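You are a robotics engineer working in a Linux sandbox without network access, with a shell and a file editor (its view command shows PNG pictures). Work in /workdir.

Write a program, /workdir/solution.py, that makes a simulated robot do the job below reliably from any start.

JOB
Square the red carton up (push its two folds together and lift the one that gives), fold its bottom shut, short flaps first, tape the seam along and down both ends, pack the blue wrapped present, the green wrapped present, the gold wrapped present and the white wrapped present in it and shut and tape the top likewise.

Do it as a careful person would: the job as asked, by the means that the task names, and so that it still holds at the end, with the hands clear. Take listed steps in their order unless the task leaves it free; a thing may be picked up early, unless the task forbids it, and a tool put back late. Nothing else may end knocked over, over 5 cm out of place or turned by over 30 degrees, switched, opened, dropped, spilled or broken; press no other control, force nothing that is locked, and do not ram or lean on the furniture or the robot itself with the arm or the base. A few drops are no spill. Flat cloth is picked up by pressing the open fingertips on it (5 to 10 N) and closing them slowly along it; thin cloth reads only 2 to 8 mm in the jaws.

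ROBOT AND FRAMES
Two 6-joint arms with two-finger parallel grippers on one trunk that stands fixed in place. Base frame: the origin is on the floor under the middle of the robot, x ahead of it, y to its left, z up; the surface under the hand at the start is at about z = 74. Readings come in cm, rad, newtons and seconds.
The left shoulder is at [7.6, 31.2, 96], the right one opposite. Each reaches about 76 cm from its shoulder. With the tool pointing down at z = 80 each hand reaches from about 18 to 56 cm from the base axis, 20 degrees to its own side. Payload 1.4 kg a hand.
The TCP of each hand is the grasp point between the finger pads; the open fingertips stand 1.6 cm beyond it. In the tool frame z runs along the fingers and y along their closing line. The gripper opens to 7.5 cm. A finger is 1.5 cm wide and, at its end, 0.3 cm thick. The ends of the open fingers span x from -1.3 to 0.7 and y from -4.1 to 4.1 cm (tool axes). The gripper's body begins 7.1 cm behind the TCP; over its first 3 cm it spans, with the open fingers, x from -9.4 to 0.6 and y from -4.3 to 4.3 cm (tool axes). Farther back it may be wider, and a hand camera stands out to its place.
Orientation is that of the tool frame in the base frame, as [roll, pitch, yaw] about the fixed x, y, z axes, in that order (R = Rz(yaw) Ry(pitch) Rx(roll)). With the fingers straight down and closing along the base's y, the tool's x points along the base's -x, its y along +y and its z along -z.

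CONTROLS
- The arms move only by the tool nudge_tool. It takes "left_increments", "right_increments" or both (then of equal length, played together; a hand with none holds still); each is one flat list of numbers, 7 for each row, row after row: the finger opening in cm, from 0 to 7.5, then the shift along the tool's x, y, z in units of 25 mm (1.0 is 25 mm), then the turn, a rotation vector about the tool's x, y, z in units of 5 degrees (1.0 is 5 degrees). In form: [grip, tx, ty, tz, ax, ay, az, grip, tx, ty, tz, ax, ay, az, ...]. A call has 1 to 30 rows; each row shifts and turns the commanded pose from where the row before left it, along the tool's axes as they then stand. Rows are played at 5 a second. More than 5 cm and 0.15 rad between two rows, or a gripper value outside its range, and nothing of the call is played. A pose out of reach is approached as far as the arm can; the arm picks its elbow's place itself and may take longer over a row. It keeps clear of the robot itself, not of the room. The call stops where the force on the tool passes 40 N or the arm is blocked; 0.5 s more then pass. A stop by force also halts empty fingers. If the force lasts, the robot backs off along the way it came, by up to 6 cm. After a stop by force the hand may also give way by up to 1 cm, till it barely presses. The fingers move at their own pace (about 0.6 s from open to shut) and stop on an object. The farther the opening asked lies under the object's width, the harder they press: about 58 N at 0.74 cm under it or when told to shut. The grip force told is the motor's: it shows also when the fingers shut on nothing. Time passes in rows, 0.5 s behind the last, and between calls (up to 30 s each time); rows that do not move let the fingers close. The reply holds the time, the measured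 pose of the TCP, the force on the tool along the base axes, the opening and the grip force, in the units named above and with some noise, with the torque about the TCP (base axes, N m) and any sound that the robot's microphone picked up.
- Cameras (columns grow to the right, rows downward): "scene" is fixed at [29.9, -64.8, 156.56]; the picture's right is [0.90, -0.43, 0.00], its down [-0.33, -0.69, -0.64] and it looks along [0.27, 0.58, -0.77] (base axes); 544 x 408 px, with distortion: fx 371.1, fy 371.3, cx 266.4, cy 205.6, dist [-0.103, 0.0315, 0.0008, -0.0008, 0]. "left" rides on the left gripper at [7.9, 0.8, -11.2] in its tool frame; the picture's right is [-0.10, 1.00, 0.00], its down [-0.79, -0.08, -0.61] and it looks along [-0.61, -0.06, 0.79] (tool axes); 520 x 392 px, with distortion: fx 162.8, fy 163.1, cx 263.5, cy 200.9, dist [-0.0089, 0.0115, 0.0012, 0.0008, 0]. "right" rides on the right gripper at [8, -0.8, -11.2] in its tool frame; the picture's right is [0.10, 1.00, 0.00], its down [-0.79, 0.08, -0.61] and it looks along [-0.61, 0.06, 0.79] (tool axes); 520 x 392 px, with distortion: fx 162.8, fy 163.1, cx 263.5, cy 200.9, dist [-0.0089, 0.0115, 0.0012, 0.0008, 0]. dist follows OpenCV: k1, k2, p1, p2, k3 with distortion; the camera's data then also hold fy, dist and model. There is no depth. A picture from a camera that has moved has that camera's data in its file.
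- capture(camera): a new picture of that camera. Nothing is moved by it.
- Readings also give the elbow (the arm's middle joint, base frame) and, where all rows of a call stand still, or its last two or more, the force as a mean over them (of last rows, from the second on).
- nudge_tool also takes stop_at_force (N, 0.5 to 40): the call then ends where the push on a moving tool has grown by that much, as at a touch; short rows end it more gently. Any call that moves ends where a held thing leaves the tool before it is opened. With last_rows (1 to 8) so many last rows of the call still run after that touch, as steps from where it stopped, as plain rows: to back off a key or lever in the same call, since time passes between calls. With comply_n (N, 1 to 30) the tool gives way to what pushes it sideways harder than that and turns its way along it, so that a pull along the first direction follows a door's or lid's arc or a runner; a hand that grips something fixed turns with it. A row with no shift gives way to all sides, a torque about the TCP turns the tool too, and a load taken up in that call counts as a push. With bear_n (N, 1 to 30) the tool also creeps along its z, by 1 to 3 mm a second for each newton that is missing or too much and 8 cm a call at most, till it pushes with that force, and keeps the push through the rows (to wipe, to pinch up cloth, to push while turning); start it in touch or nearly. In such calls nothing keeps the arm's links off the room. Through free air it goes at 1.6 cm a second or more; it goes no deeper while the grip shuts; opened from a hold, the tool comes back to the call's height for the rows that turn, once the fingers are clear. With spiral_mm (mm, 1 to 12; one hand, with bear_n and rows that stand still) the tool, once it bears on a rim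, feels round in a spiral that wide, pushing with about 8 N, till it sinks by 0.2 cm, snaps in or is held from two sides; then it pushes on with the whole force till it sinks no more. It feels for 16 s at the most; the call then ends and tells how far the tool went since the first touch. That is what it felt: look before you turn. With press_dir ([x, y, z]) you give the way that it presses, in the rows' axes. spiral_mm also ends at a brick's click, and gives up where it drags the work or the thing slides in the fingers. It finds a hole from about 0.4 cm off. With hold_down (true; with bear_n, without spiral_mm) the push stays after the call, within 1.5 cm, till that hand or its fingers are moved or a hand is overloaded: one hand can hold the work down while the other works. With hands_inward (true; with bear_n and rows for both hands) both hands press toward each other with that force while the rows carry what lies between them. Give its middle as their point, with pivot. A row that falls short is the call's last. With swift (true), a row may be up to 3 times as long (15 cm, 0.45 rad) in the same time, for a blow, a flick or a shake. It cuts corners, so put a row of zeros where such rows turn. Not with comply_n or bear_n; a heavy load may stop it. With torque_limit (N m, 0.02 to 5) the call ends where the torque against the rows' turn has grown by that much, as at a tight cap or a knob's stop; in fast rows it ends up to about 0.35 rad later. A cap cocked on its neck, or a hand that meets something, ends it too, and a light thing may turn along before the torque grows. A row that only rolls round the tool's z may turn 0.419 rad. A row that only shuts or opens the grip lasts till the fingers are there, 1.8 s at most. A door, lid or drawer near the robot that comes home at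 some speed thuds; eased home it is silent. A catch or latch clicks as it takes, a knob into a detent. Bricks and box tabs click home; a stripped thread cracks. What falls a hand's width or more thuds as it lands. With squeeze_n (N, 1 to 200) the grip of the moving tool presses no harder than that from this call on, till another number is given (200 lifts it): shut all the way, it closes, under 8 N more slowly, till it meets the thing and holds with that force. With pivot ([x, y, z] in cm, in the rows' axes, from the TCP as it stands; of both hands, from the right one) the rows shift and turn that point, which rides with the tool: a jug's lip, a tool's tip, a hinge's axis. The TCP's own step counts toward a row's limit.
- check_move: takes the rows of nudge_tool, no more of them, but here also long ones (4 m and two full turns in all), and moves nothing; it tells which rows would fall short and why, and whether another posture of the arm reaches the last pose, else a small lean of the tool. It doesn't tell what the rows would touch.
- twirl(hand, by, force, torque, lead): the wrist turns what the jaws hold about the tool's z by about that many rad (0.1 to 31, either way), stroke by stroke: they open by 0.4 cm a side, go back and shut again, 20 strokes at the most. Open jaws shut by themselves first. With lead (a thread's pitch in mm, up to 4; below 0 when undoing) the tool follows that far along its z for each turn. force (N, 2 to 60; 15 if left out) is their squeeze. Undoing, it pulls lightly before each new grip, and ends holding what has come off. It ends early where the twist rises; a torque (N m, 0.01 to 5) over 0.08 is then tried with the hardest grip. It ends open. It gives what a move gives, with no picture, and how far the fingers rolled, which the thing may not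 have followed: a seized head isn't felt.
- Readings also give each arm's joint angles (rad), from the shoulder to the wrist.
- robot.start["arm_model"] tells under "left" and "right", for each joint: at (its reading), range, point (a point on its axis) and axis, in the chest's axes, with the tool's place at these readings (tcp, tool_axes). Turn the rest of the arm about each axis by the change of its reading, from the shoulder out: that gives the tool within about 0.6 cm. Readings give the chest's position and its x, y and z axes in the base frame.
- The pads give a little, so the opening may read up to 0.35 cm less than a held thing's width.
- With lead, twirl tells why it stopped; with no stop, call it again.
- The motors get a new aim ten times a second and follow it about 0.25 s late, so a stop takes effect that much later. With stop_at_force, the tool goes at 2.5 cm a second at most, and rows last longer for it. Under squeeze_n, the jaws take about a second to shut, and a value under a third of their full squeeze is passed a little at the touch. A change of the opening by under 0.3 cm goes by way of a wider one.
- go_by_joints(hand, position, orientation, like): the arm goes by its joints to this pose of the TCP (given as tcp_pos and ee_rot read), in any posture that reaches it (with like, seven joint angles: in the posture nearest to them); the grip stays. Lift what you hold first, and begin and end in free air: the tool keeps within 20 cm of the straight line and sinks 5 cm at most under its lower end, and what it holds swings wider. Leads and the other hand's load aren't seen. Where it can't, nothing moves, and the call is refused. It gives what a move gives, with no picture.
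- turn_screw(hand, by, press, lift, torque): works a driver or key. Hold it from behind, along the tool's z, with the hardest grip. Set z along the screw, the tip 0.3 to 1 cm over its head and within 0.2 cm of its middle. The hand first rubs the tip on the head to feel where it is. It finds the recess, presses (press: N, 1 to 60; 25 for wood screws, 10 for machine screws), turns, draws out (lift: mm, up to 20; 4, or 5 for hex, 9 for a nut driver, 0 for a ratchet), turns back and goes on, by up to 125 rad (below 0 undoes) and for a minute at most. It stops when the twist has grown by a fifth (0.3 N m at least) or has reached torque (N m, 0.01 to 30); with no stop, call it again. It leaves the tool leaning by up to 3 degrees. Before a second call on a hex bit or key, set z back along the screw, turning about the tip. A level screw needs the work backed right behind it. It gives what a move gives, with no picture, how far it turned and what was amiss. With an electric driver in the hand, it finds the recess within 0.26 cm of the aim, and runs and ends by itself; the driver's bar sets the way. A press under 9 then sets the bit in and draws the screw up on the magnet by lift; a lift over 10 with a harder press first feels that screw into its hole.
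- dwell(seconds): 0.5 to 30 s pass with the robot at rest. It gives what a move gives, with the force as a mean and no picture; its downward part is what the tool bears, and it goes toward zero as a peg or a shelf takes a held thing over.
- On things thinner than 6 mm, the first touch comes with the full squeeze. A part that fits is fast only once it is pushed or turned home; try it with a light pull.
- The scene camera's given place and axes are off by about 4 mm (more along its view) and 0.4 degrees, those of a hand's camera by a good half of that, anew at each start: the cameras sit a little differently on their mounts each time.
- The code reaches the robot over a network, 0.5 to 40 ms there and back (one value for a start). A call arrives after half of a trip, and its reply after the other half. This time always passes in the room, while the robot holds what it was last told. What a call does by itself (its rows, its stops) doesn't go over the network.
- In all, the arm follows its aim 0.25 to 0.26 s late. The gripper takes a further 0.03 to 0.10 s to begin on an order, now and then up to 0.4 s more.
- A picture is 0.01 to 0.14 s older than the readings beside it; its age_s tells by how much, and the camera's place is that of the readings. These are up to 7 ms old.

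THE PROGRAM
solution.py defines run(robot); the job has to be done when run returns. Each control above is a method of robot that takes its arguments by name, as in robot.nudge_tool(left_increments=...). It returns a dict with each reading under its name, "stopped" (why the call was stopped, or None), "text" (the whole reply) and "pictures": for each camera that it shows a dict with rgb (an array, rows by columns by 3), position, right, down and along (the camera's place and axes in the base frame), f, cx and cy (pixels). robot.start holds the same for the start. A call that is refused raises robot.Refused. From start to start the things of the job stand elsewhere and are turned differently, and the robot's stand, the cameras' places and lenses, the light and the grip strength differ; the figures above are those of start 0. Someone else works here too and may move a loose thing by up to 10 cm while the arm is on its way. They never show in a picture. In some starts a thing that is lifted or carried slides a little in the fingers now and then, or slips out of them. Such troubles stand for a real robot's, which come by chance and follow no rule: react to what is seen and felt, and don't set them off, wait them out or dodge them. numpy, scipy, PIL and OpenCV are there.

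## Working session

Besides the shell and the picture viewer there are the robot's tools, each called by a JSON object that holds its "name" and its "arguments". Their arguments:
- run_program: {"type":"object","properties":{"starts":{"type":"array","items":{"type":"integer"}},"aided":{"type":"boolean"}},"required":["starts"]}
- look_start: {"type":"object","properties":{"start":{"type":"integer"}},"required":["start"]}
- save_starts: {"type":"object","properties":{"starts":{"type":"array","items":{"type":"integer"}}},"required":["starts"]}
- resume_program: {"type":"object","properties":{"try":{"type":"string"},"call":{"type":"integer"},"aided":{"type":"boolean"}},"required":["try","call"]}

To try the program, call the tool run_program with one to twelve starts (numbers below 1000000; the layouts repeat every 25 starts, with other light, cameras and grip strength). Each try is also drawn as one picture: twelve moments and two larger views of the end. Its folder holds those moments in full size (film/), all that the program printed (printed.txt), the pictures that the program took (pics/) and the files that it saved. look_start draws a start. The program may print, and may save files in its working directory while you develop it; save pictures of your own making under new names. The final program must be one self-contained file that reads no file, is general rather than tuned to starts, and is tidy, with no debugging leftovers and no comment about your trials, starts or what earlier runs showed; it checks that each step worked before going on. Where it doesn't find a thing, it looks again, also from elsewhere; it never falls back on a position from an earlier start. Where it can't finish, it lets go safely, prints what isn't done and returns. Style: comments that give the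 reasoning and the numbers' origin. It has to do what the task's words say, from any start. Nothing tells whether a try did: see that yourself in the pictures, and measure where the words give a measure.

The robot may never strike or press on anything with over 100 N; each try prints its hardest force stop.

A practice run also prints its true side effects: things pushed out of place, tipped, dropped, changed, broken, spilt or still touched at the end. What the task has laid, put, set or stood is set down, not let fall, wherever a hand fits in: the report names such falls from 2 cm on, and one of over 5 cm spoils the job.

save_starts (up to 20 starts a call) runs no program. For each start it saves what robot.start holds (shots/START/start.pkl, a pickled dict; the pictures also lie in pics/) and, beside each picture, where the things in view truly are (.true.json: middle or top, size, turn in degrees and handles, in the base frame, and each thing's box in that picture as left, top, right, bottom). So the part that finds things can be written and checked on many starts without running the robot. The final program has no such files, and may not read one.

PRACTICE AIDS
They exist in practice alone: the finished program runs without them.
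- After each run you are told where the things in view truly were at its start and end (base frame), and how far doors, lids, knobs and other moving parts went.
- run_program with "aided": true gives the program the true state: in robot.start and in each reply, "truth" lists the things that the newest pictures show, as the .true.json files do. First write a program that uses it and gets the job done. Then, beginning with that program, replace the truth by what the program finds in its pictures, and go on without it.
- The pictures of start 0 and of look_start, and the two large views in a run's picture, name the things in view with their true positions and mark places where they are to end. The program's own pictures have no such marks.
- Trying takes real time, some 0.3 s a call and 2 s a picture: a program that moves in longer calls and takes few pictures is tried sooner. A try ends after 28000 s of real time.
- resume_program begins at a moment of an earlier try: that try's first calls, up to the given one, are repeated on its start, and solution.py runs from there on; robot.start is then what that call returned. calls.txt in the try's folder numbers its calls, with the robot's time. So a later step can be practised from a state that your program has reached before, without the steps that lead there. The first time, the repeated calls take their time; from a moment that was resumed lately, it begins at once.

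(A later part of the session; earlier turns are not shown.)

```bash
cd /workdir && cat src/c_see.py
```

```text
# ---------------------------------------------------------------- seeing

# Tints against the table (see View): in the room's light, and in the warmer, dimmer light that the wood throws back;
# then how far from the range between the two a pixel still counts for the colour.
COLOURS = dict(table=((0, 0, -.03), (0, -.01, -.04), .2), red=((.85, .23, 0), (.85, -.05, -.13), .5),
               blue=((-.22, .85, -.17), (-.05, .45, -.27), .4), green=((-.6, .08, -.13), (-.3, -.15, -.32), .32),
               gold=((-.03, -.25, .06), (.06, -.45, -.06), .24), white=((-.16, .29, .09), (-.1, .22, -.03), .22),
               steel=((-.6, .8, -.1), (-.55, .7, -.13), .45), orange=((.22, -.4, -.05), (.23, -.45, -.07), .32))


class View:
    """A picture without its lens distortion, and the camera that took it."""

    def __init__(self, picture, pivot=None):
        self.arm = None
        self.focal = np.array([picture['f'], picture.get('fy', picture['f'])])
        self.middle = np.array([picture['cx'], picture['cy']])
        K = np.array([[self.focal[0], 0, self.middle[0]], [0, self.focal[1], self.middle[1]], [0, 0, 1]])
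        dist = np.array(picture.get('dist', np.zeros(5)), float)
        rgb = np.ascontiguousarray(picture['rgb'])
        self.rgb = cv2.undistort(rgb, K, dist).astype(np.float32)
        self.open = cv2.undistort(np.full(rgb.shape[:2], 255, np.uint8), K, dist) == 255
        self.place = np.array(picture['position'], float)
        self.axes = np.column_stack([picture[k] for k in ('right', 'down', 'along')])
        # The camera is off its reading by a shift and a turn about the pivot, and these depend on the robot's errors.
        self.pivot = self.place if pivot is None else pivot
        self.error, self.depends = np.zeros(6), None
        # Colours as log ratios to green, which shade does not change.
        logs = np.log(cv2.GaussianBlur(self.rgb, (0, 0), .7) + 2)
        self.red, self.blue, self.light = logs[..., 0] - logs[..., 1], logs[..., 2] - logs[..., 1], np.exp(logs.max(-1))
        # The bright wood of the table is the reference against colour cast and exposure.
        colour = np.stack([self.red, self.blue, .3 * logs.max(-1)], -1)
        wood = colour[self.open & (abs(self.red - .25) < .15) & (abs(self.blue + .45) < .15) & (self.light > 100)]
        self.tint = colour - (np.median(wood, 0) if len(wood) > 2000 else [.25, -.45, 1.52])

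    def camera(self, error=None):
        error = self.error if error is None else error
        turn = rot(error[3:], 1)
        return self.pivot + error[:3] + turn @ (self.place - self.pivot), turn @ self.axes

    def project(self, points, error=None):
        place, axes = self.camera(error)
        local = (points - place) @ axes
        return self.middle + self.focal * local[..., :2] / np.maximum(local[..., 2:], 1e-3)

    def rays(self, pixels):
        flat = (pixels - self.middle) / self.focal
        return np.concatenate([flat, np.ones_like(flat[..., :1])], -1) @ self.camera()[1].T

    def on_level(self, pixels, z):
        place, rays = self.camera()[0], self.rays(pixels)
        return place + rays * (z - place[2]) / np.minimum(rays[..., 2:], -1e-3)

    def read(self, image, pixels):
        """The image at these pixels; zero outside."""
        u, v = np.moveaxis(np.clip(pixels + 1.5, 0, np.array(image.shape[1::-1]) + 1).astype(int), -1, 0)
        return np.pad(image, [(1, 1)] * 2 + [(0, 0)] * (image.ndim - 2))[v, u]

    def cover(self, centres, radii):
        """Leaves out what these balls may hide."""
        place = self.camera()[0]
        small = np.moveaxis(np.mgrid[:self.open.shape[0]:4, :self.open.shape[1]:4][::-1], 0, -1) + 1.5
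        way = norm(centres - place)
        hidden = (unit(self.rays(small)) @ (centres - place).T > np.sqrt(np.maximum(way ** 2 - radii ** 2, 0))).any(-1)
        self.open &= ~np.kron(hidden, np.ones((4, 4), bool))[:self.open.shape[0], :self.open.shape[1]]

    def hide(self, points, by=2):
        """Leaves out the convex hull of these points."""
        place, axes = self.camera()
        if ((points - place) @ axes[:, 2]).min() > .5:
            hull = cv2.convexHull(self.project(points).round().astype(np.int32))
            self.open &= ~grow(cv2.fillConvexPoly(np.zeros(self.open.shape, np.uint8), hull, 1), by)

    def likeness(self, name):
        """From 1 at this colour down to -1 well away from it; 0 where the view is not open."""
        lit, shaded, radius = COLOURS[name]
        off, way = self.tint - lit, np.subtract(shaded, lit)
        return np.clip(2 - 2 * norm(off - way * col(np.clip(off @ way / (way @ way), 0, 1))) / radius, -1, 1) * self.open

    def carton_mask(self, bridge=0):
        """Red, without ribbons and the small pictures on the leaflet. Parts hang together across gaps of twice bridge pixels."""
        red = grow(shrink(self.red > .8, 1), 1)
        labels = cv2.connectedComponents(grow(red, bridge).astype(np.uint8))[1] * red
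        areas = np.r_[0, np.bincount(labels.ravel())[1:]]
        return (areas > .12 * areas.max())[labels]

    def border(self, mask):
        """Points on the border of a mask, set onto the steepest change of colour, with their outward normals."""
        v, u = np.nonzero(mask & ~shrink(mask, 1) & shrink(self.open, 3))
        soft = cv2.GaussianBlur(mask.astype(np.float32), (0, 0), 1.8)
        normals = -unit(np.stack([np.gradient(soft, axis=a)[v, u] for a in (1, 0)], -1) + 1e-9)
        steps = np.arange(-2, 4.1, .5)
        line = np.stack([u, v], -1)[:, None] + normals[:, None] * col(steps)
        colours = np.stack([map_coordinates(self.rgb[..., c], line.T[::-1], order=1, mode='nearest').T for c in range(3)], -1)
        change = norm(np.diff(colours, axis=1)) ** 3 + 1e-9
        return line[:, 0] + normals * col(change @ (steps[:-1] + 2.25) / change.sum(1)), normals


def shrink(mask, by):
    return cv2.erode(mask.astype(np.uint8), np.ones((2 * by + 1,) * 2), borderValue=0) > 0


def grow(mask, by):
    return cv2.dilate(mask.astype(np.uint8), np.ones((2 * by + 1,) * 2)) > 0


def hits(solid, origin, rays):
    """Which rays meet a solid: boxes given as centres, axes and half sizes."""
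    centres, axes, half = solid
    start, way = np.einsum('bi,bij->bj', origin - centres, axes), np.einsum('ni,bij->nbj', rays, axes) + 1e-12
    near, far = (-start - np.sign(way) * half) / way, (-start + np.sign(way) * half) / way
    return (np.maximum(near.max(-1), 0) < far.min(-1)).any(-1)


def edge_marks(solid, spacing):
    """Marks along the boxes' edges: which box, where in it (-1 to 1), and along which of its axes."""
    marks = []
    for box, half in enumerate(solid[2]):
        for axis in np.nonzero(half > .5)[0]:
            count = int(2 * half[axis] / spacing) + 1
            marks += [(box, *np.roll([(2 * k + 1) / count - 1, a, b], axis), axis)
                      for k in range(count) for a in (-1, 1) for b in (-1, 1)]
    marks = np.array(marks)
    return marks[:, 0].astype(int), marks[:, 1:4], marks[:, 4].astype(int)


def marked(solid, box, where):
    return solid[0][box] + np.einsum('nij,nj->ni', solid[1][box], where * solid[2][box])


def outline(view, solid, marks):
    """The marks that lie on the solid's outline in open parts of the picture, with their outward normals."""
    box, where, axis = marks
    points, place = marked(solid, box, where), view.camera()[0]
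    pixels = view.project(points)
    seen = np.nonzero(view.read(view.open, pixels))[0]
    along = view.project(points + .05 * solid[1][box, :, axis])[seen] - pixels[seen]
    normals = unit(along[:, ::-1] * [1, -1] + 1e-12)
    sides = [hits(solid, place, view.rays(pixels[seen] + s * normals)) for s in (-.4, .4)]
    edge = sides[0] != sides[1]
    seen, normals = seen[edge], (normals * col(2. * sides[0] - 1))[edge]
    # Narrow slits between the boards do not show.
    wide = ~hits(solid, place, view.rays(pixels[seen] + 4 * normals))
    return seen[wide], normals[wide]


def fit(shape, guess, doubt, views, borders, errors, spacing=1.2, reach=14):
    """Fits the outline of shape(numbers), and the cameras' errors, to borders in the pictures.

    errors: what is known of the latter, as mean and covariance.
    Returns the numbers, the share of the outline that has found a border, and the errors anew.
    """
    guess, doubt = np.array(guess, float), np.array(doubt, float)
    free = np.nonzero(doubt)[0]
    numbers, marks = guess.copy(), edge_marks(shape(guess), spacing)
    trust = block_diag(np.diag(1 / doubt[free]), np.linalg.inv(np.linalg.cholesky(errors[1])))
    before = np.r_[guess[free], errors[0]]
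    now = before.copy()
    # A border that runs across the outline counts as 40 pixels away.
    trees = [cKDTree(np.c_[points, 28 * normals]) for points, normals in borders]
    for scale in np.r_[np.geomspace(reach, 1.5, 9), 1.5, 1.5]:
        solid = shape(numbers)
        varied = [shape(numbers + .02 * np.eye(len(guess))[k]) for k in free]
        rows, misses, found, shown = [trust], [trust @ (before - now)], 0, 0
        for k, (view, (points, _), tree) in enumerate(zip(views, borders, trees)):
            view.error = now[len(free) + 6 * k:][:6]
            on, normals = outline(view, solid, marks)
            shown += len(on)
            if len(on) == 0 or len(points) == 0:
                continue
            box, where = marks[0][on], marks[1][on]
            spots = marked(solid, box, where)
            pixels = view.project(spots)
            gap = points[tree.query(np.c_[pixels, 28 * normals])[1]] - pixels
            moved = np.tile(pixels, (len(now), 1, 1))
            for j, other in enumerate(varied):
                moved[j] = view.project(marked(other, box, where))
            for j in range(6):
                moved[len(free) + 6 * k + j] = view.project(spots, view.error + .02 * np.eye(6)[j])
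            # The cut edges are not red, so from close by the border may be a board's thickness off.
            coarse = np.maximum(BOARD * view.focal[0] / norm(spots - view.place) / 2.5, 1)
            # Neighbouring marks err alike, so each is trusted less than it is sharp.
            weight = 1 / (1 + (norm(gap) / (1.5 * np.maximum(scale, 1.5 * coarse))) ** 2) / (2 * scale ** .5 * coarse)
            rows.append(((moved - pixels) * normals).sum(-1).T / .02 * col(weight))
            misses.append((gap * normals).sum(-1) * weight)
            found += (norm(gap) < 2.5 * coarse).sum()
        rows = np.vstack(rows)
        covariance = np.linalg.inv(rows.T @ rows)
        now = now + covariance @ rows.T @ np.concatenate(misses)
        numbers[free] = now[:len(free)]
    # A guess that puts the outline out of sight gets no credit for it.
    return numbers, found / (shown + 10), (now[len(free):], covariance[len(free):, len(free):])


def patch(middle, first, second, colour, spacing=.7):
    """Marks (place, normal, colour, area) on a rectangle with these half sides; it faces first x second."""
    counts = [int(2 * norm(side) / spacing) + 1 for side in (first, second)]
    spots = grid(*[(2 * np.arange(n) + 1) / n - 1 for n in counts]) @ [first, second] + middle
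    facing = np.cross(first, second)
    return [(*spot, *unit(facing), list(COLOURS).index(colour), 4 * norm(facing) / len(spots)) for spot in spots]


def locate(views, marks, poses, table):
    """The pose (x, y, yaw) on the table, near one of those given, at which coloured marks suit the pictures best."""
    marks = np.random.default_rng(0).permutation(np.array(marks))
    used, colour = np.unique(marks[:, 6].astype(int), return_inverse=True)
    sharp = [np.stack([view.likeness(list(COLOURS)[k]) for k in used], -1).astype(np.float32) for view in views]
    soft = [cv2.GaussianBlur(likeness, (0, 0), 1.2).reshape(likeness.shape) for likeness in sharp]

    def scores(poses, maps, some=slice(None)):
        turns, total = np.swapaxes(rot(Z, poses[:, 2]), 1, 2), 0
        points = marks[some, :3] @ turns + np.c_[poses[:, :2], np.full(len(poses), table)][:, None]
        for view, likeness in zip(views, maps):
            # A mark counts by the area that it shows to the camera.
            shown = np.maximum(((marks[some, 3:6] @ turns) * unit(view.camera()[0] - points)).sum(-1), 0) * marks[some, 7]
            found = np.take_along_axis(view.read(likeness, view.project(points)), colour[some][None, :, None], -1)
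            kinds = np.eye(len(used))[colour[some]]
            sums, areas = (shown * found[..., 0]) @ kinds, shown @ kinds + 1e-9
            # One colour alone is not enough: much in the room is plain white.
            total += sums.sum(-1) / areas.sum(-1) + .5 * np.minimum((sums / areas).min(-1) + .3, 0)
        return total / len(views)

    poses = poses[np.argsort(-scores(poses, soft, slice(48)))[:600]]
    for step, keep in ((.5, 12), (.3, 6), (.15, 3), (.08, 1)):
        best = poses[np.argsort(-scores(poses, soft))[:keep]]
        poses = (best[:, None] + step * grid(*[(-1, 0, 1)] * 2, (-10, -5, 0, 5, 10))).reshape(-1, 3)
    final = scores(poses, sharp)
    return poses[final.argmax()], final.max()


def table_edge(views, inner, outwards):
    """How far the table goes on from a row of points on it: to the first change of tint all along the row, or out of sight."""
    ways, change, seen = np.arange(0, 30, .25), 0, 0
    for view in views:
        pixels = view.project(inner + col(ways)[:, None] * outwards)
        tints, known = view.read(view.tint, pixels), view.read(view.open, pixels)
        known = known[4:] & known[:-4]
        # The grain changes the tint by about 0.05, the edge by over 0.15 even against a wooden floor.
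        change += (np.minimum(norm(tints[4:] - tints[:-4]) / .15, 1) * known).sum(1)
        seen += known.sum(1)
    share = change / (seen + 8)
    first = np.argmax(share > .68)
    return ways[2 + first + share[first:first + 5].argmax()] if share.max() > .68 else ways[np.argmin(seen > 8)]


# ---------------------------------------------------------------- the things
# Size, wrapping and ribbon, in the order in which the job names them.
PRESENTS = dict(blue=((11.5, 5.2, 3.8), 'gold'), green=((8.5, 5.5, 4), 'red'),
                gold=((7, 5, 3.4), 'blue'), white=((7.5, 5.4, 4), 'red'))
RIBBON = .9
LYING = np.eye(3), rot(X, 90), rot(Y, 90)     # flat, on a side, on an end
LEAFLET = np.array([19.3, 42, 26.5])     # it stands like a tent, with its ridge over the middle
# The gun from the middle of its handle: x towards the roller, y towards the roll, z across.
ROLL, ROLLER, GUN_HALF = np.array([12.4, 2.45, 0]), np.array([23.4, -3.3, 0]), 2.9
HANDLE, HUB = np.array([6, 1.05, 1.0]), 3.65


def called(name):
    return name + ' present' if name in PRESENTS else name


def present_marks(name, stance):
    size, ribbon = PRESENTS[name]
    a, b, c = np.diag(size) / 2 @ stance.T
    centre, marks = abs(a + b + c) * Z, []
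    # The ribbon crosses on the two broad faces and runs over the middle of the others. It is thin, so it counts double.
    for out, u, v in ((c, a, b), (-c, -a, b), (a, b, c), (-a, -b, c), (b, -a, c), (-b, a, c)):
        middle, du, dv = centre + out, unit(u) * RIBBON / 2, unit(v) * RIBBON / 2 * (v is b)
        if middle[2] > 1:
            marks += 2 * (patch(middle, du, v, ribbon, 1) + (patch(middle, u, dv, ribbon, 1) if v is b else []))
            for i, j in grid((-1, 1), (-1, 1)):
                marks += patch(middle + i * (u + du) / 2 + j * (v + dv) / 2, (u - du) / 2, (v - dv) / 2, name, .9)
    return marks


def gun_marks():
    top = 2 * GUN_HALF * Z
    return (patch(Z * (GUN_HALF + HANDLE[2]) + X, X * HANDLE[0], Y * HANDLE[1], 'steel', 1) * 2
            + patch(ROLL + top, 2.6 * X, 2.6 * Y, 'steel', 1)
            + [m for a in range(0, 360, 20) for m in patch(ROLL + top + 4.6 * az(a), .6 * X, .6 * Y, 'orange', 2)])


def leaflet_marks():
    """The white margin along its lower edge, the reddest pictures above that, and table before and beside it."""
    up, half = unit(LEAFLET * [.5, 0, 1]), LEAFLET[1] / 2 * Y
    return (patch(1.2 * up, up, half, 'white', 1) + patch(-.9 * X, .8 * X, half, 'table', 1)
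            + [m for y in (-5.3, -15.8) for m in patch(7.3 * up + y * Y, 2.2 * up, 2.8 * Y, 'red', 1) * 2]
            + [m for s in (1, -1) for m in patch(s * (half + 1.5 * Y) + .5 * X, .5 * X, 1.5 * Y, 'table', 1) * 4])


# ---------------------------------------------------------------- the carton
# Inner half length and width, half heights of the long and the short walls, flap and board, as on the carton.
LONG, SHORT, WALLS, FLAP, BOARD = 11., 8., (5.05, 4.7), 8., .35
STANDING, ON_LONG_WALL, ON_SHORT_WALL = np.eye(3), rot(X, 90), rot(Y, 90)


def carton_solid(numbers, stance, table):
    """The twelve boards. numbers: x, y, yaw, the angle between the walls, four upper and four lower flaps.

    The walls and flaps go round from the long one at -y by way of the short one at +x.
    """
    corners = col([-1, 1, 1, -1]) * LONG * X + col([-1, -1, 1, 1]) * SHORT * az(numbers[3])
    along = unit(np.roll(corners, -1, 0) - corners)
    out, length, height = np.cross(along, Z), np.tile([LONG, SHORT], 2), np.tile(WALLS, 2)
    middle = corners + along * col(length) + out * BOARD / 2
    centres, ups = [middle], [np.tile(Z, (4, 1))]
    for end, angles in ((Z, numbers[4:8]), (-Z, numbers[8:12])):
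        ups.append(end * col(cos(angles)) - out * col(sin(angles)))
        centres.append(middle + end * col(height) + ups[-1] * FLAP / 2)
    ups, along = np.vstack(ups), np.tile(along, (3, 1))
    turn = rot(Z, numbers[2]) @ stance
    centres, axes = np.vstack(centres) @ turn.T, turn @ np.stack([along, np.cross(ups, along), ups], -1)
    half = np.c_[np.r_[length, length - .25, length - .25], [BOARD / 2] * 12, np.r_[height, [FLAP / 2] * 8]]
    lowest = (centres[:, 2] - (abs(axes[:, 2]) * half).sum(-1)).min()
    return centres + [numbers[0], numbers[1], table - lowest], axes, half


class Carton:
    def __init__(self, numbers, stance, table):
        self.numbers, self.stance, self.table = np.array(numbers, float), stance, table
        self.solid = carton_solid(self.numbers, stance, table)
        self.centre, self.yaw, self.rack = self.solid[0][:4].mean(0), self.numbers[2], self.numbers[3]
        self.upper, self.axes = self.numbers[4:8], rot(Z, self.yaw) @ stance
        self.rim = self.centre + WALLS[0] * Z

    def changed(self, pose=None, rack=None, upper=None, lower=None, stance=None):
        numbers = self.numbers.copy()
        for where, new in ((slice(0, 3), pose), (3, rack), (slice(4, 8), upper), (slice(8, 12), lower)):
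            if new is not None:
                numbers[where] = new
        return Carton(numbers, self.stance if stance is None else stance, self.table)

    def at(self, along=0, across=0, above=0):
        """A point from the middle of the standing carton's rim: along the seam, to its left, and upwards."""
        return self.rim + az(self.yaw) * col(along) + az(self.yaw + 90) * col(across) + Z * col(above)

    def boards(self):
        return [Box(centre, axes, 2 * half) for centre, axes, half in zip(*self.solid)]

    def bounds(self):
        corners = (np.vstack([board.corners() for board in self.boards()]) - self.centre) @ self.axes
        return Box(self.centre + self.axes @ (corners.min(0) + corners.max(0)) / 2, self.axes, np.ptp(corners, axis=0))
```

```bash
cd /workdir && cat src/d_job.py src/i_run.py
```

```text
# ---------------------------------------------------------------- what is known of the table

class Errors:
    """How far the cameras, and with them the hands, are off their readings: a Kalman filter over all looks.

    For each arm: the joints' zeros, their play, the camera's shift on its mount and the shift of the arm's base.
    For the fixed camera: its shift and turn, and what a single picture errs. Play and the like are new at each look.
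    """
    HAND = np.r_[1, 1, 1, 2.5, 2.5, 2.5, .2, .2, .2, .5, .5, .5, [.25] * 3, [.3] * 3]
    DOUBT = np.r_[HAND, HAND, [.4] * 6, [.15] * 6]
    FIRST = dict(left=0, right=18, scene=36)

    def __init__(self):
        self.mean, self.covariance = np.zeros(len(self.DOUBT)), np.diag(self.DOUBT ** 2)

    def begin(self, view):
        """Sets a new picture's error as far as it is known."""
        first, own = self.FIRST[view.arm.name if view.arm else 'scene'], [np.eye(6)] * 2
        if view.arm:
            p, R, points, axes = forward(view.arm.side, inverse(view.arm.side, *view.arm.reading())[0])
            own = [np.vstack([np.radians(np.cross(axes, p - points)).T, axes.T])] * 2 + [np.eye(6, 3) @ R, np.eye(6, 3)]
        view.depends = np.zeros((6, len(self.mean)))
        view.depends[:, first:first + sum(part.shape[1] for part in own)] = np.hstack(own)
        new = np.arange(6, 12) + first
        self.mean[new] = self.covariance[new] = self.covariance[:, new] = 0
        self.covariance[new, new] = self.DOUBT[new] ** 2
        view.error = view.depends @ self.mean

    def of(self, views):
        depends = np.vstack([view.depends for view in views])
        return depends @ self.mean, depends @ self.covariance @ depends.T

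    def learn(self, views, errors, arms):
        """Takes on what a fit has found."""
        mean, covariance = self.of(views)
        gain = self.covariance @ np.vstack([view.depends for view in views]).T @ np.linalg.inv(covariance)
        self.mean = self.mean + gain @ (errors[0] - mean)
        self.covariance = self.covariance - gain @ (covariance - errors[1]) @ gain.T
        for view in views:
            view.error = view.depends @ self.mean
        for arm in arms:
            own = self.mean[self.FIRST[arm.name]:]
            arm.correct(np.radians(own[:6] + own[6:12]), own[15:18])


class Job(Bot):
    """The robot and what its pictures have shown of the things."""

    def __init__(self, robot):
        super().__init__(robot)
        self.carton, self.errors = None, Errors()
        self.guesses = []                 # how else the carton may stand, since it was last seen
        self.places = {}                  # x, y and yaw of the presents, the gun and the leaflet
        self.sizes = {}                   # length, width and height of the presents as they lie
        self.tumbled = set()              # those that have fallen or been pushed, and may lie any way up
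        self.dropped = None               # what has slipped from a hand and is not yet found, and where it did
        self.front = self.side = None     # x of the table's front edge and y of its left one
        self.work = None                  # x, y and yaw of the carton while it is folded, taped and packed
        self.wanted = None                # where the carton was last put, and has to stay
        self.begun = set()                # the presents that were lifted for packing
        self.home = None                  # where the gun belongs

    def spot(self, pose, height=0):
        return X * col(pose[0]) + Y * col(pose[1]) + Z * (self.table + height)

    def expect(self, carton):
        self.carton, self.things['carton'] = carton, [carton.bounds()]

    def cover(self, name, pose):
        """The boxes that cover a thing at this pose."""
        foot, axes = self.spot(pose), rot(Z, pose[2])
        if name == 'leaflet':
            lean, face = np.degrees(np.arctan2(LEAFLET[0] / 2, LEAFLET[2])), LEAFLET * [.5, 0, 1]
            return [Box(foot + axes @ (face / 2 + 3 * X), axes @ rot(Y, lean), [6 * cos(lean), LEAFLET[1], norm(face) + 2])]
        if name == 'gun':
            up = GUN_HALF * Z
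            parts = [(X + up, 0, 2 * HANDLE), (ROLL + up, 0, [10, 10, 5.8]), (ROLL + up, 45, [10, 10, 5.8]),
                     (mix(ROLL, ROLLER, .7) + up, azimuth(ROLLER - ROLL), [10, 3, 5.8])]
            return [Box(foot + axes @ middle, axes @ rot(Z, yaw), size) for middle, yaw, size in parts]
        return [Box(foot + self.sizes[name][2] / 2 * Z, axes, self.sizes[name])]

    def note(self, name, pose):
        self.places[name], self.things[name] = np.array(pose), self.cover(name, pose)

    def supposing(self, rating, **things):
        """A rating as it would be with other boxes for these things."""
        now, self.things = self.things, {**self.things, **things}
        score = rating()
        self.things = now
        return score

    def view(self, arm=None):
        """A picture from a hand's camera, or else the fixed one, without the parts that the robot hides."""
        name = arm.name if arm else 'scene'
        reply = self.robot.capture(camera=name)
        self.state = {**self.state, **reply}
        view = View(reply['pictures'][name], arm.reading()[0] if arm else None)
        if arm:
            p, R = arm.reading()
            half = arm.gap() / 2
            for s in (1, -1):
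                finger = [(x, s * (half + y), z) for z, xs, ys in ((1.6, (-1.3, .7), (0, .35)), (-7.1, (-9.4, .7), (0, 2.9)))
                          for x in xs for y in ys]
                view.hide(p + finger @ R.T, 3)
            view.hide(p + grid((-9.4, .8), (-4.8, 4.8), (-7, -10.3)) @ R.T, 3)
            view.hide(p + np.vstack([grid((-4.4, -.3), (-4, 4), (-9, -15.5))]) @ R.T, 3)
            view.cover(p + arm.held[:, :3] @ R.T, arm.held[:, 3] + 1.2)
            view.arm = arm
        self.errors.begin(view)
        for other in (self.left, self.right):
            centres, radii = other.balls(inverse(other.side, *other.pose())[0], other.gap())
            if other is not arm:
                view.cover(centres, radii + 1.5)
        return view

    def hide_things(self, view, ignore=()):
        for name in self.places:
            if name != 'leaflet' and name not in ignore:
                for box in self.things.get(name, ()):
                    view.hide(box.corners(), 4)

    def match(self, views, guesses, doubt):
        """Fits the carton to pictures, from each guess and then from farther off, as it may have been moved."""
        # From close by, a board's brown cut edge parts the red by up to 12 pixels.
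        borders = [view.border(view.carton_mask(6 if view.arm else 0)) for view in views]
        best = (-1,)
        for stray in (0, 0, 3, 3, 6, 6, 6, 9, 9, 9, 9, 9):
            for guess in guesses:
                start = guess.numbers + stray * np.r_[self.random.normal(0, [.7, .7, 2]), np.zeros(9)]
                numbers, share, errors = fit(lambda n: carton_solid(n, guess.stance, self.table), start, doubt,
                                             views, borders, self.errors.of(views), reach=14 if best[0] < 0 else 30)
                if share > best[0]:
                    best, likeliest = (share, Carton(numbers, guess.stance, self.table), errors), guess
                if share > .72:
                    return best
            if best[0] > .6:
                guesses = [likeliest]
            doubt = np.maximum(doubt, np.r_[5, 5, 15, np.zeros(9)])
        return best

    def look(self, *arms, shift=2., rack=3., flaps=0.):
        """Finds the carton anew, and with it how far these hands are from their readings. Returns the views."""
        views = [self.view(arm) for arm in (None, *arms)]
        for view in views:
            self.hide_things(view)
        ajar = (self.carton.upper > 0) & (self.carton.upper < 90)
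        doubt = np.r_[shift, shift, 3 * shift, rack, np.maximum(8 * ajar, flaps), np.zeros(4)]
        share, carton, errors = self.match(views, [self.carton, *self.guesses], doubt)
        if share < .5:
            raise Trouble('the carton is not as expected')
        self.expect(carton)
        self.guesses = []
        self.errors.learn(views, errors, (self.left, self.right))
        return views

    def in_way(self, arm, goal):
        """Whether the other arm is where this one would be at a goal."""
        other = self.other(arm)
        poses = {arm: [goal[:2]], other: [(other.aimed(), other.R)]}
        return self.apart(poses[self.left], poses[self.right], OPEN) < 3

    def overlook(self, *arms):
        """Takes these hands, or both, out of the way, to where their cameras see the whole table."""
        places = {self.right: ([32, -38, 106], aim(8, 64)), self.left: ([32, 14, 106], aim(-18, 64))}
        goals = {arm: (np.array(places[arm][0], float), places[arm][1], 0) for arm in arms or sorted(places, key=lambda arm: -arm.p[2])}
        for arm in sorted(goals, key=lambda arm: self.in_way(arm, goals[arm])):
            self.travel(arm, *goals[arm])

    def park(self, arm):
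        """Takes a hand to its own side, so that the other has the whole table."""
        self.travel(arm, np.array([27., arm.side * 42, 104]), aim(20 * arm.side, 64), 0)

    def take_up(self, goals):
        """Takes both hands to their goals (point, axes, opening). If the second is in the first one's way, it makes room."""
        first, second = goals
        try:
            if self.in_way(first, goals[first]):
                raise Trouble('the hands are too close')
            self.travel(first, *goals[first], least=3)
        except Trouble:
            self.park(second)
            self.travel(first, *goals[first])
        self.travel(second, *goals[second])

    def hover(self, arm, x):
        """Takes the fingertips to x, pointing down as steeply as the arm can, for a look at what lies below."""
        dips = grid(range(66, 25, -5))
        heading = .7 * arm.bearing(x)
        dip = self.choose(arm, dips, lambda dip: [(x, aim(heading, dip))], 0, cost=-dips[:, 0] / 40)[0]
        self.travel(arm, x, aim(heading, dip), 0)

    def grasp(self, arm, name, width, **options):
        arm.move(grip=0, **options)
        note(self, 'took', name, 'gap %.2f' % arm.gap(), f1(self.places[name]), gun_truth(self) if name == 'gun' else present_truth(self, name))
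        if abs(arm.gap() - width) > .6:
            raise Trouble('the hand missed the %s' % called(name))
        arm.taken = name, arm.aimed(), arm.R
        del self.things[name]

    def release(self, arm, gap):
        """Opens the hand once what it holds bears on the ground."""
        arm.carry()
        arm.move(force=-1.5 * Z, step=.3)
        arm.taken = None
        arm.move(grip=gap, squeeze_n=200)

    def set_down(self, arm, pose, x, R):
        """Sets what the hand holds on the table at this pose; x and R are the hand's for it."""
        name = arm.taken[0]
        self.travel(arm, x + 5 * Z, R)
        self.move({arm: [(x + 1.5 * Z, R), (x + .4 * Z, R)]}, 1)
        self.release(arm, min(OPEN, arm.gap() + 4))
        self.note(name, pose)
        arm.shift(6.5 * Z, step=1.5)

    def displaced(self):
        """Whether the carton is farther from where it was put than the arms' reach allows for."""
        off = O if self.wanted is None else self.carton.numbers[:3] - self.wanted
        return norm(off[:2]) > 4.5 or abs(wrap(off[2], 180)) > 15

    def until_still(self, name='carton'):
        """Repeats an approach that ends with a look, till the thing lies where the hand was aimed. Someone may move it."""
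        for _ in range(4):
            before = self.carton.numbers[:3] if name == 'carton' else self.places[name]
            yield
            if name == 'carton' and self.displaced():
                raise Trouble('the carton is not where it was put')
            change = (self.carton.numbers[:3] if name == 'carton' else self.places[name]) - before
            if norm(change[:2]) < 2.5 and abs(wrap(change[2], 180)) < 10:
                return
        raise Trouble('the %s does not lie still' % called(name))

    def find(self, name, views, near=None):
        """Looks for a present or the gun, all over the table or near a place. Tells whether it was found."""
        gun = name == 'gun'
        yaws = np.arange(-180, 180, 9) if gun else np.arange(0, 180, 20)
        if near is None:
            poses = grid(np.arange(self.front + 2, 76, 1 + gun), np.arange(-80, -10, 2) if gun else np.arange(-30, 42), yaws)
        else:
            poses = grid(np.arange(-13, 14) + near[0], np.arange(-13, 14) + near[1], yaws[abs(wrap(yaws - near[2])) < 60] if gun else yaws)
        # Gold on blue looks much like blue on gold, but two presents cannot share a place.
        for other in set(PRESENTS) & set(self.things) - {name}:
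            poses = poses[norm(poses[:, :2] - self.places[other][:2]) > 4]
        for view in views:
            for box in self.things['carton'] + self.things['leaflet']:
                view.hide(box.corners())
        found = []
        for view, stance in itertools.product(views, LYING if name in self.tumbled and not gun else LYING[:1]):
            pose, score = locate([view], gun_marks() if gun else present_marks(name, stance), poses, self.table)
            log('   find', name, f1(pose), '%.2f' % score)
            # Of the pictures that show it, one from close by tells its place best.
            if score > (.5 if gun else .4):
                found.append((score - norm(view.place - self.spot(pose)) / 60, pose, stance))
        if not found:
            return False
        _, pose, stance = max(found, key=lambda one: one[0])
        if not gun:
            self.sizes[name] = abs(stance @ PRESENTS[name][0])
        self.note(name, pose)
        return True

    def search(self, name, arm, last):
        """Looks for a present or the gun from several places about where it last was. Tells whether it was found."""
        for x, y in ((last[0] - 8, last[1]), (34, last[1] + 12), (34, last[1] - 12), (48, last[1] / 2)):
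            with contextlib.suppress(Trouble):
                self.hover(arm, np.array([np.clip(x, 30, 50), y, self.table + 28]))
            if self.find(name, [self.view(arm), self.view()]):
                return True
        return False

    def spy(self, name, arm):
        """Finds a present or the gun anew, from where the hand is, or else from other places."""
        if not self.find(name, [self.view(arm)], self.places[name]) and not self.search(name, arm, self.places[name]):
            raise Trouble('the %s is not to be found' % called(name))


def flat_carton(job, views):
    """Finds the flat carton. Its slits, 16 cm from one fold and 22 from the other, tell which way round it lies."""
    guesses = []
    for view in views[1:]:
        red = view.on_level(np.argwhere(view.carton_mask())[:, ::-1], job.table + 1)
        if len(red) > 500:
            middle, (a, b), yaw = cv2.minAreaRect(red[:, :2].astype(np.float32))
            guesses.append(Carton([*middle, wrap(yaw + 90 * (b > a) + 90, 180) - 90, 2] + [0] * 8, ON_LONG_WALL, job.table))
    doubt = np.r_[5, 5, 20, np.zeros(9)]
    share, carton, errors = job.match(views, guesses, doubt) if guesses else (0, None, None)
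    if share < .6:
        raise Trouble('the flat carton is not to be seen')

    def slit(along):
        spots = grid(along + np.arange(-1.4, 1.5, .2), np.r_[-12:-5.5:.5, 6:12.5:.5], [0]) @ rot(Z, carton.yaw).T
        depth = 0
        for view, error in zip(views, errors[0].reshape(-1, 6)):
            pixels = view.project(job.spot(carton.numbers, 1.2) + spots, error)
            light = view.read(view.light * view.open, pixels).reshape(15, -1)
            depth += ((1 - light.min(0) / (np.median(light, 0) + 1)) * light.all(0)).sum()
        return depth

    if slit(LONG - SHORT) > slit(SHORT - LONG):
        _, carton, errors = job.match(views, [carton.changed(carton.numbers[:3] + [0, 0, 180])], doubt)
    job.expect(carton)
    job.errors.learn(views, errors, (job.left, job.right))


def survey(job):
    """Finds the carton, the presents, the gun, the leaflet and the table's edges."""
    left, right = job.left, job.right
    job.things = {'unseen': [Box([50, -20, job.table], np.eye(3), [60, 140, 24])]}
    job.overlook()
    views = [job.view(arm) for arm in (None, left, right)]
    flat_carton(job, views)
    job.note('leaflet', locate(views, leaflet_marks(), grid(range(50, 96), range(-54, 10, 3), range(-36, 37, 3)), job.table)[0])
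    for view in views:
        view.hide(job.carton.bounds().corners(), 3)
    x, y = job.carton.centre[:2]
    job.front = x - 6 - table_edge(views[1:], grid([x - 6], np.arange(-30, 36) + y, [job.table]), -X)
    # Closer looks, and from other places as long as something is missing.
    missing, seen = ['gun', *PRESENTS], {left: [views[1]], right: [views[2]]}
    for x, aside in ((41, 0), (50, 12), (30, 10), (48, -6), (40, 20), (30, -8)):
        for arm, y, names in ((right, -50 - aside / 2, ['gun']), (left, 4 + aside, list(PRESENTS))):
            if set(names) & set(missing):
                job.hover(arm, np.array([x, y, job.table + 26]))
                seen[arm].append(job.look(arm, shift=.2, rack=0)[1])
                missing = [name for name in missing if name not in names or not job.find(name, seen[arm])]
    if missing:
        raise Trouble('not found: ' + ', '.join(missing))
    del job.things['unseen']
    for view in seen[left]:
        job.hide_things(view)
    side = max(job.places[name][1] for name in PRESENTS)
    job.side = side = side + table_edge(seen[left], grid(np.arange(4, 48) + job.front, [side], [job.table]), Y)
    # Some 10 cm beside the table stands a sideboard, 8 cm higher and with tall things on it; to the right is a wall.
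    job.things['room'] = [Box([job.front + 50, side + 29, job.table], np.eye(3), [60, 40, 18]),
                          Box([75, side + 37, job.table], np.eye(3), [50, 40, 64]),
                          Box([50, side - 125, job.table], np.eye(3), [140, 40, 200])]
    # Here both arms reach all round the carton, and the gun gets behind it, with room to spare.
    job.work, job.home = np.array([max(41.5, job.front + 10), np.clip(side - 32, -16, -13), -35]), job.places['gun']


# ---------------------------------------------------------------- the job

def stand_up(job):
    turn_over(job, X, STANDING, np.r_[job.work[:2] + [-1.5, 2], -98])


def face_work(job):
    swivel(job, job.work)


def face_work_upright(job):
    """The carton is now 8 cm lower, and hands that work level with its rim need more room before the robot's plate."""
    spare = job.things['leaflet'][0].distance(job.spot(job.work, 6)) - 20
    swivel(job, job.work + np.clip(min(44 - job.work[0], spare), 0, 3) * X)


def face_packing(job, by=0, *senses):
    swivel(job, packing_pose(job) + [0, 0, by], *senses)


def tip(job, stance):
    """The first quarter of the turn onto the taped bottom, or only the way to where the arms can make it."""
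    turn_over(job, Y, stance, np.r_[job.work[:2] + [-.5, 2], -10])


def set_upright(job):
    turn_over(job, Y, rot(Y, 180), np.r_[job.work[:2] + [0, 1], -5], 2)
    job.expect(job.carton.changed(upper=[0] * 4, lower=[90] * 4, stance=STANDING))


# What each step is called, and its actions with their arguments. Every action can be begun anew after a mishap.
SHUTTING = [(fold_short_flaps,), (fold_left_flap,), (fold_long_flaps,)]
STEPS = (
    ('finding the things', [(survey,)]),
    ('squaring the carton up', [(clear_table,), (square,), (stand_up,), (face_work,)]),
    ('folding the bottom shut', SHUTTING),
    ('taping the bottom', [(tape,)]),
    ('turning the carton over', [(tip, STANDING), (tip, ON_SHORT_WALL), (set_upright,)]),
    ('packing the blue present', [(face_packing,), (pack, 'blue')]),
    ('packing the green present', [(pack, 'green')]),
    ('packing the gold present', [(face_packing, 90, 1), (face_packing, 0, 1), (pack, 'gold')]),
    ('packing the white present', [(pack, 'white')]),
    ('folding the top shut', [(face_work_upright,), *SHUTTING]),
    ('taping the top', [(tape,)]),
    ('putting the tape gun back', [(return_gun,), (Job.overlook,)]))


def draw_out(job, arm):
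    """Draws a hand 9 cm upwards, back along its fingers or in between, whichever is freest."""
    outs = unit(mix(Z, -arm.R[:, 2], col(np.linspace(0, 1, 5))))

    def room(by):
        p, R = arm.p + by * outs, np.tile(arm.R, (len(outs), 1, 1))
        return np.minimum(job.clearance(arm, inverse(arm.side, p, R)[0], arm.grip), 2) + 10 * np.minimum(arm.angles(p, R)[1], 0)

    best = job.supposing(lambda: np.argmax(room(3) + room(6) + room(9)), carton=job.carton.boards() if job.carton else [])
    with contextlib.suppress(Trouble):
        arm.shift(9 * outs[best], step=1.5)


def let_go(job):
    """Takes the force off both hands, draws them out, and puts back what they hold."""
    job.things.pop('lane', None)
    hands = job.left, job.right
    for arm in hands:
        arm.at = TIP
        if arm.taken and arm.gap() < 1:
            job.dropped, arm.taken = (arm.taken[0], arm.point()), None
            arm.carry()
    job.move({arm: [Aim(arm.point(), arm.pose()[1], arm.grip if arm.taken else np.clip(arm.gap() + 1.5, 2.5, OPEN))] for arm in hands},
             1, squeeze_n=200)
    for arm in hands:
        for _ in range(3):
            draw_out(job, arm)
            if not job.carton or job.carton.bounds().distance(arm.aimed()) > 0:
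                break
    if job.carton:
        job.expect(job.carton)
    for arm in hands:
        if arm.taken:
            name, x, R = arm.taken
            job.set_down(arm, job.places[name], x, R)
    job.overlook()


def put_back(job):
    """Brings a carton that was pushed away to where it stood: by a flap while one stands up, else between both hands."""
    wanted, carton = job.wanted, job.carton
    goal = np.r_[wanted[:2], carton.yaw + wrap(wanted[2] - carton.yaw, 180)]
    try:
        if np.allclose(carton.stance, STANDING) and max(carton.upper[[LEFT, RIGHT]]) < 10:
            swivel(job, goal, 1 if goal[2] > carton.yaw else -1)
        else:
            turn_over(job, Y, carton.stance, goal, 2 * (carton.centre[2] < job.table + SHORT))
    finally:
        job.wanted = wanted


def attempt(job, action, *arguments):
    """Does an action. After a mishap the robot lets go, looks at the carton anew and begins that action again."""
    for tried in range(7):
        try:
            if tried:
                let_go(job)
                if job.work is not None:
                    job.look(job.left, job.right, shift=4, rack=10, flaps=20 * ((action,) in SHUTTING))
            if job.dropped:
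                track_down(job)
            if job.displaced():
                put_back(job)
            return action(job, *arguments)
        except (Trouble, job.robot.Refused) as trouble:
            note(job, 'RETRY', trouble, where(trouble))
            if tried == 6:
                raise


def run(robot):
    job = Job(robot)
    for k, (name, actions) in enumerate(STEPS):
        try:
            for action in actions:
                attempt(job, *action)
        except (Trouble, robot.Refused) as trouble:
            print('Stopped while %s: %s. Not done: %s.' % (name, trouble, ', '.join(name for name, _ in STEPS[k:])))
            with contextlib.suppress(Trouble, robot.Refused):
                let_go(job)
            return
    print('The carton is packed and taped.')
```

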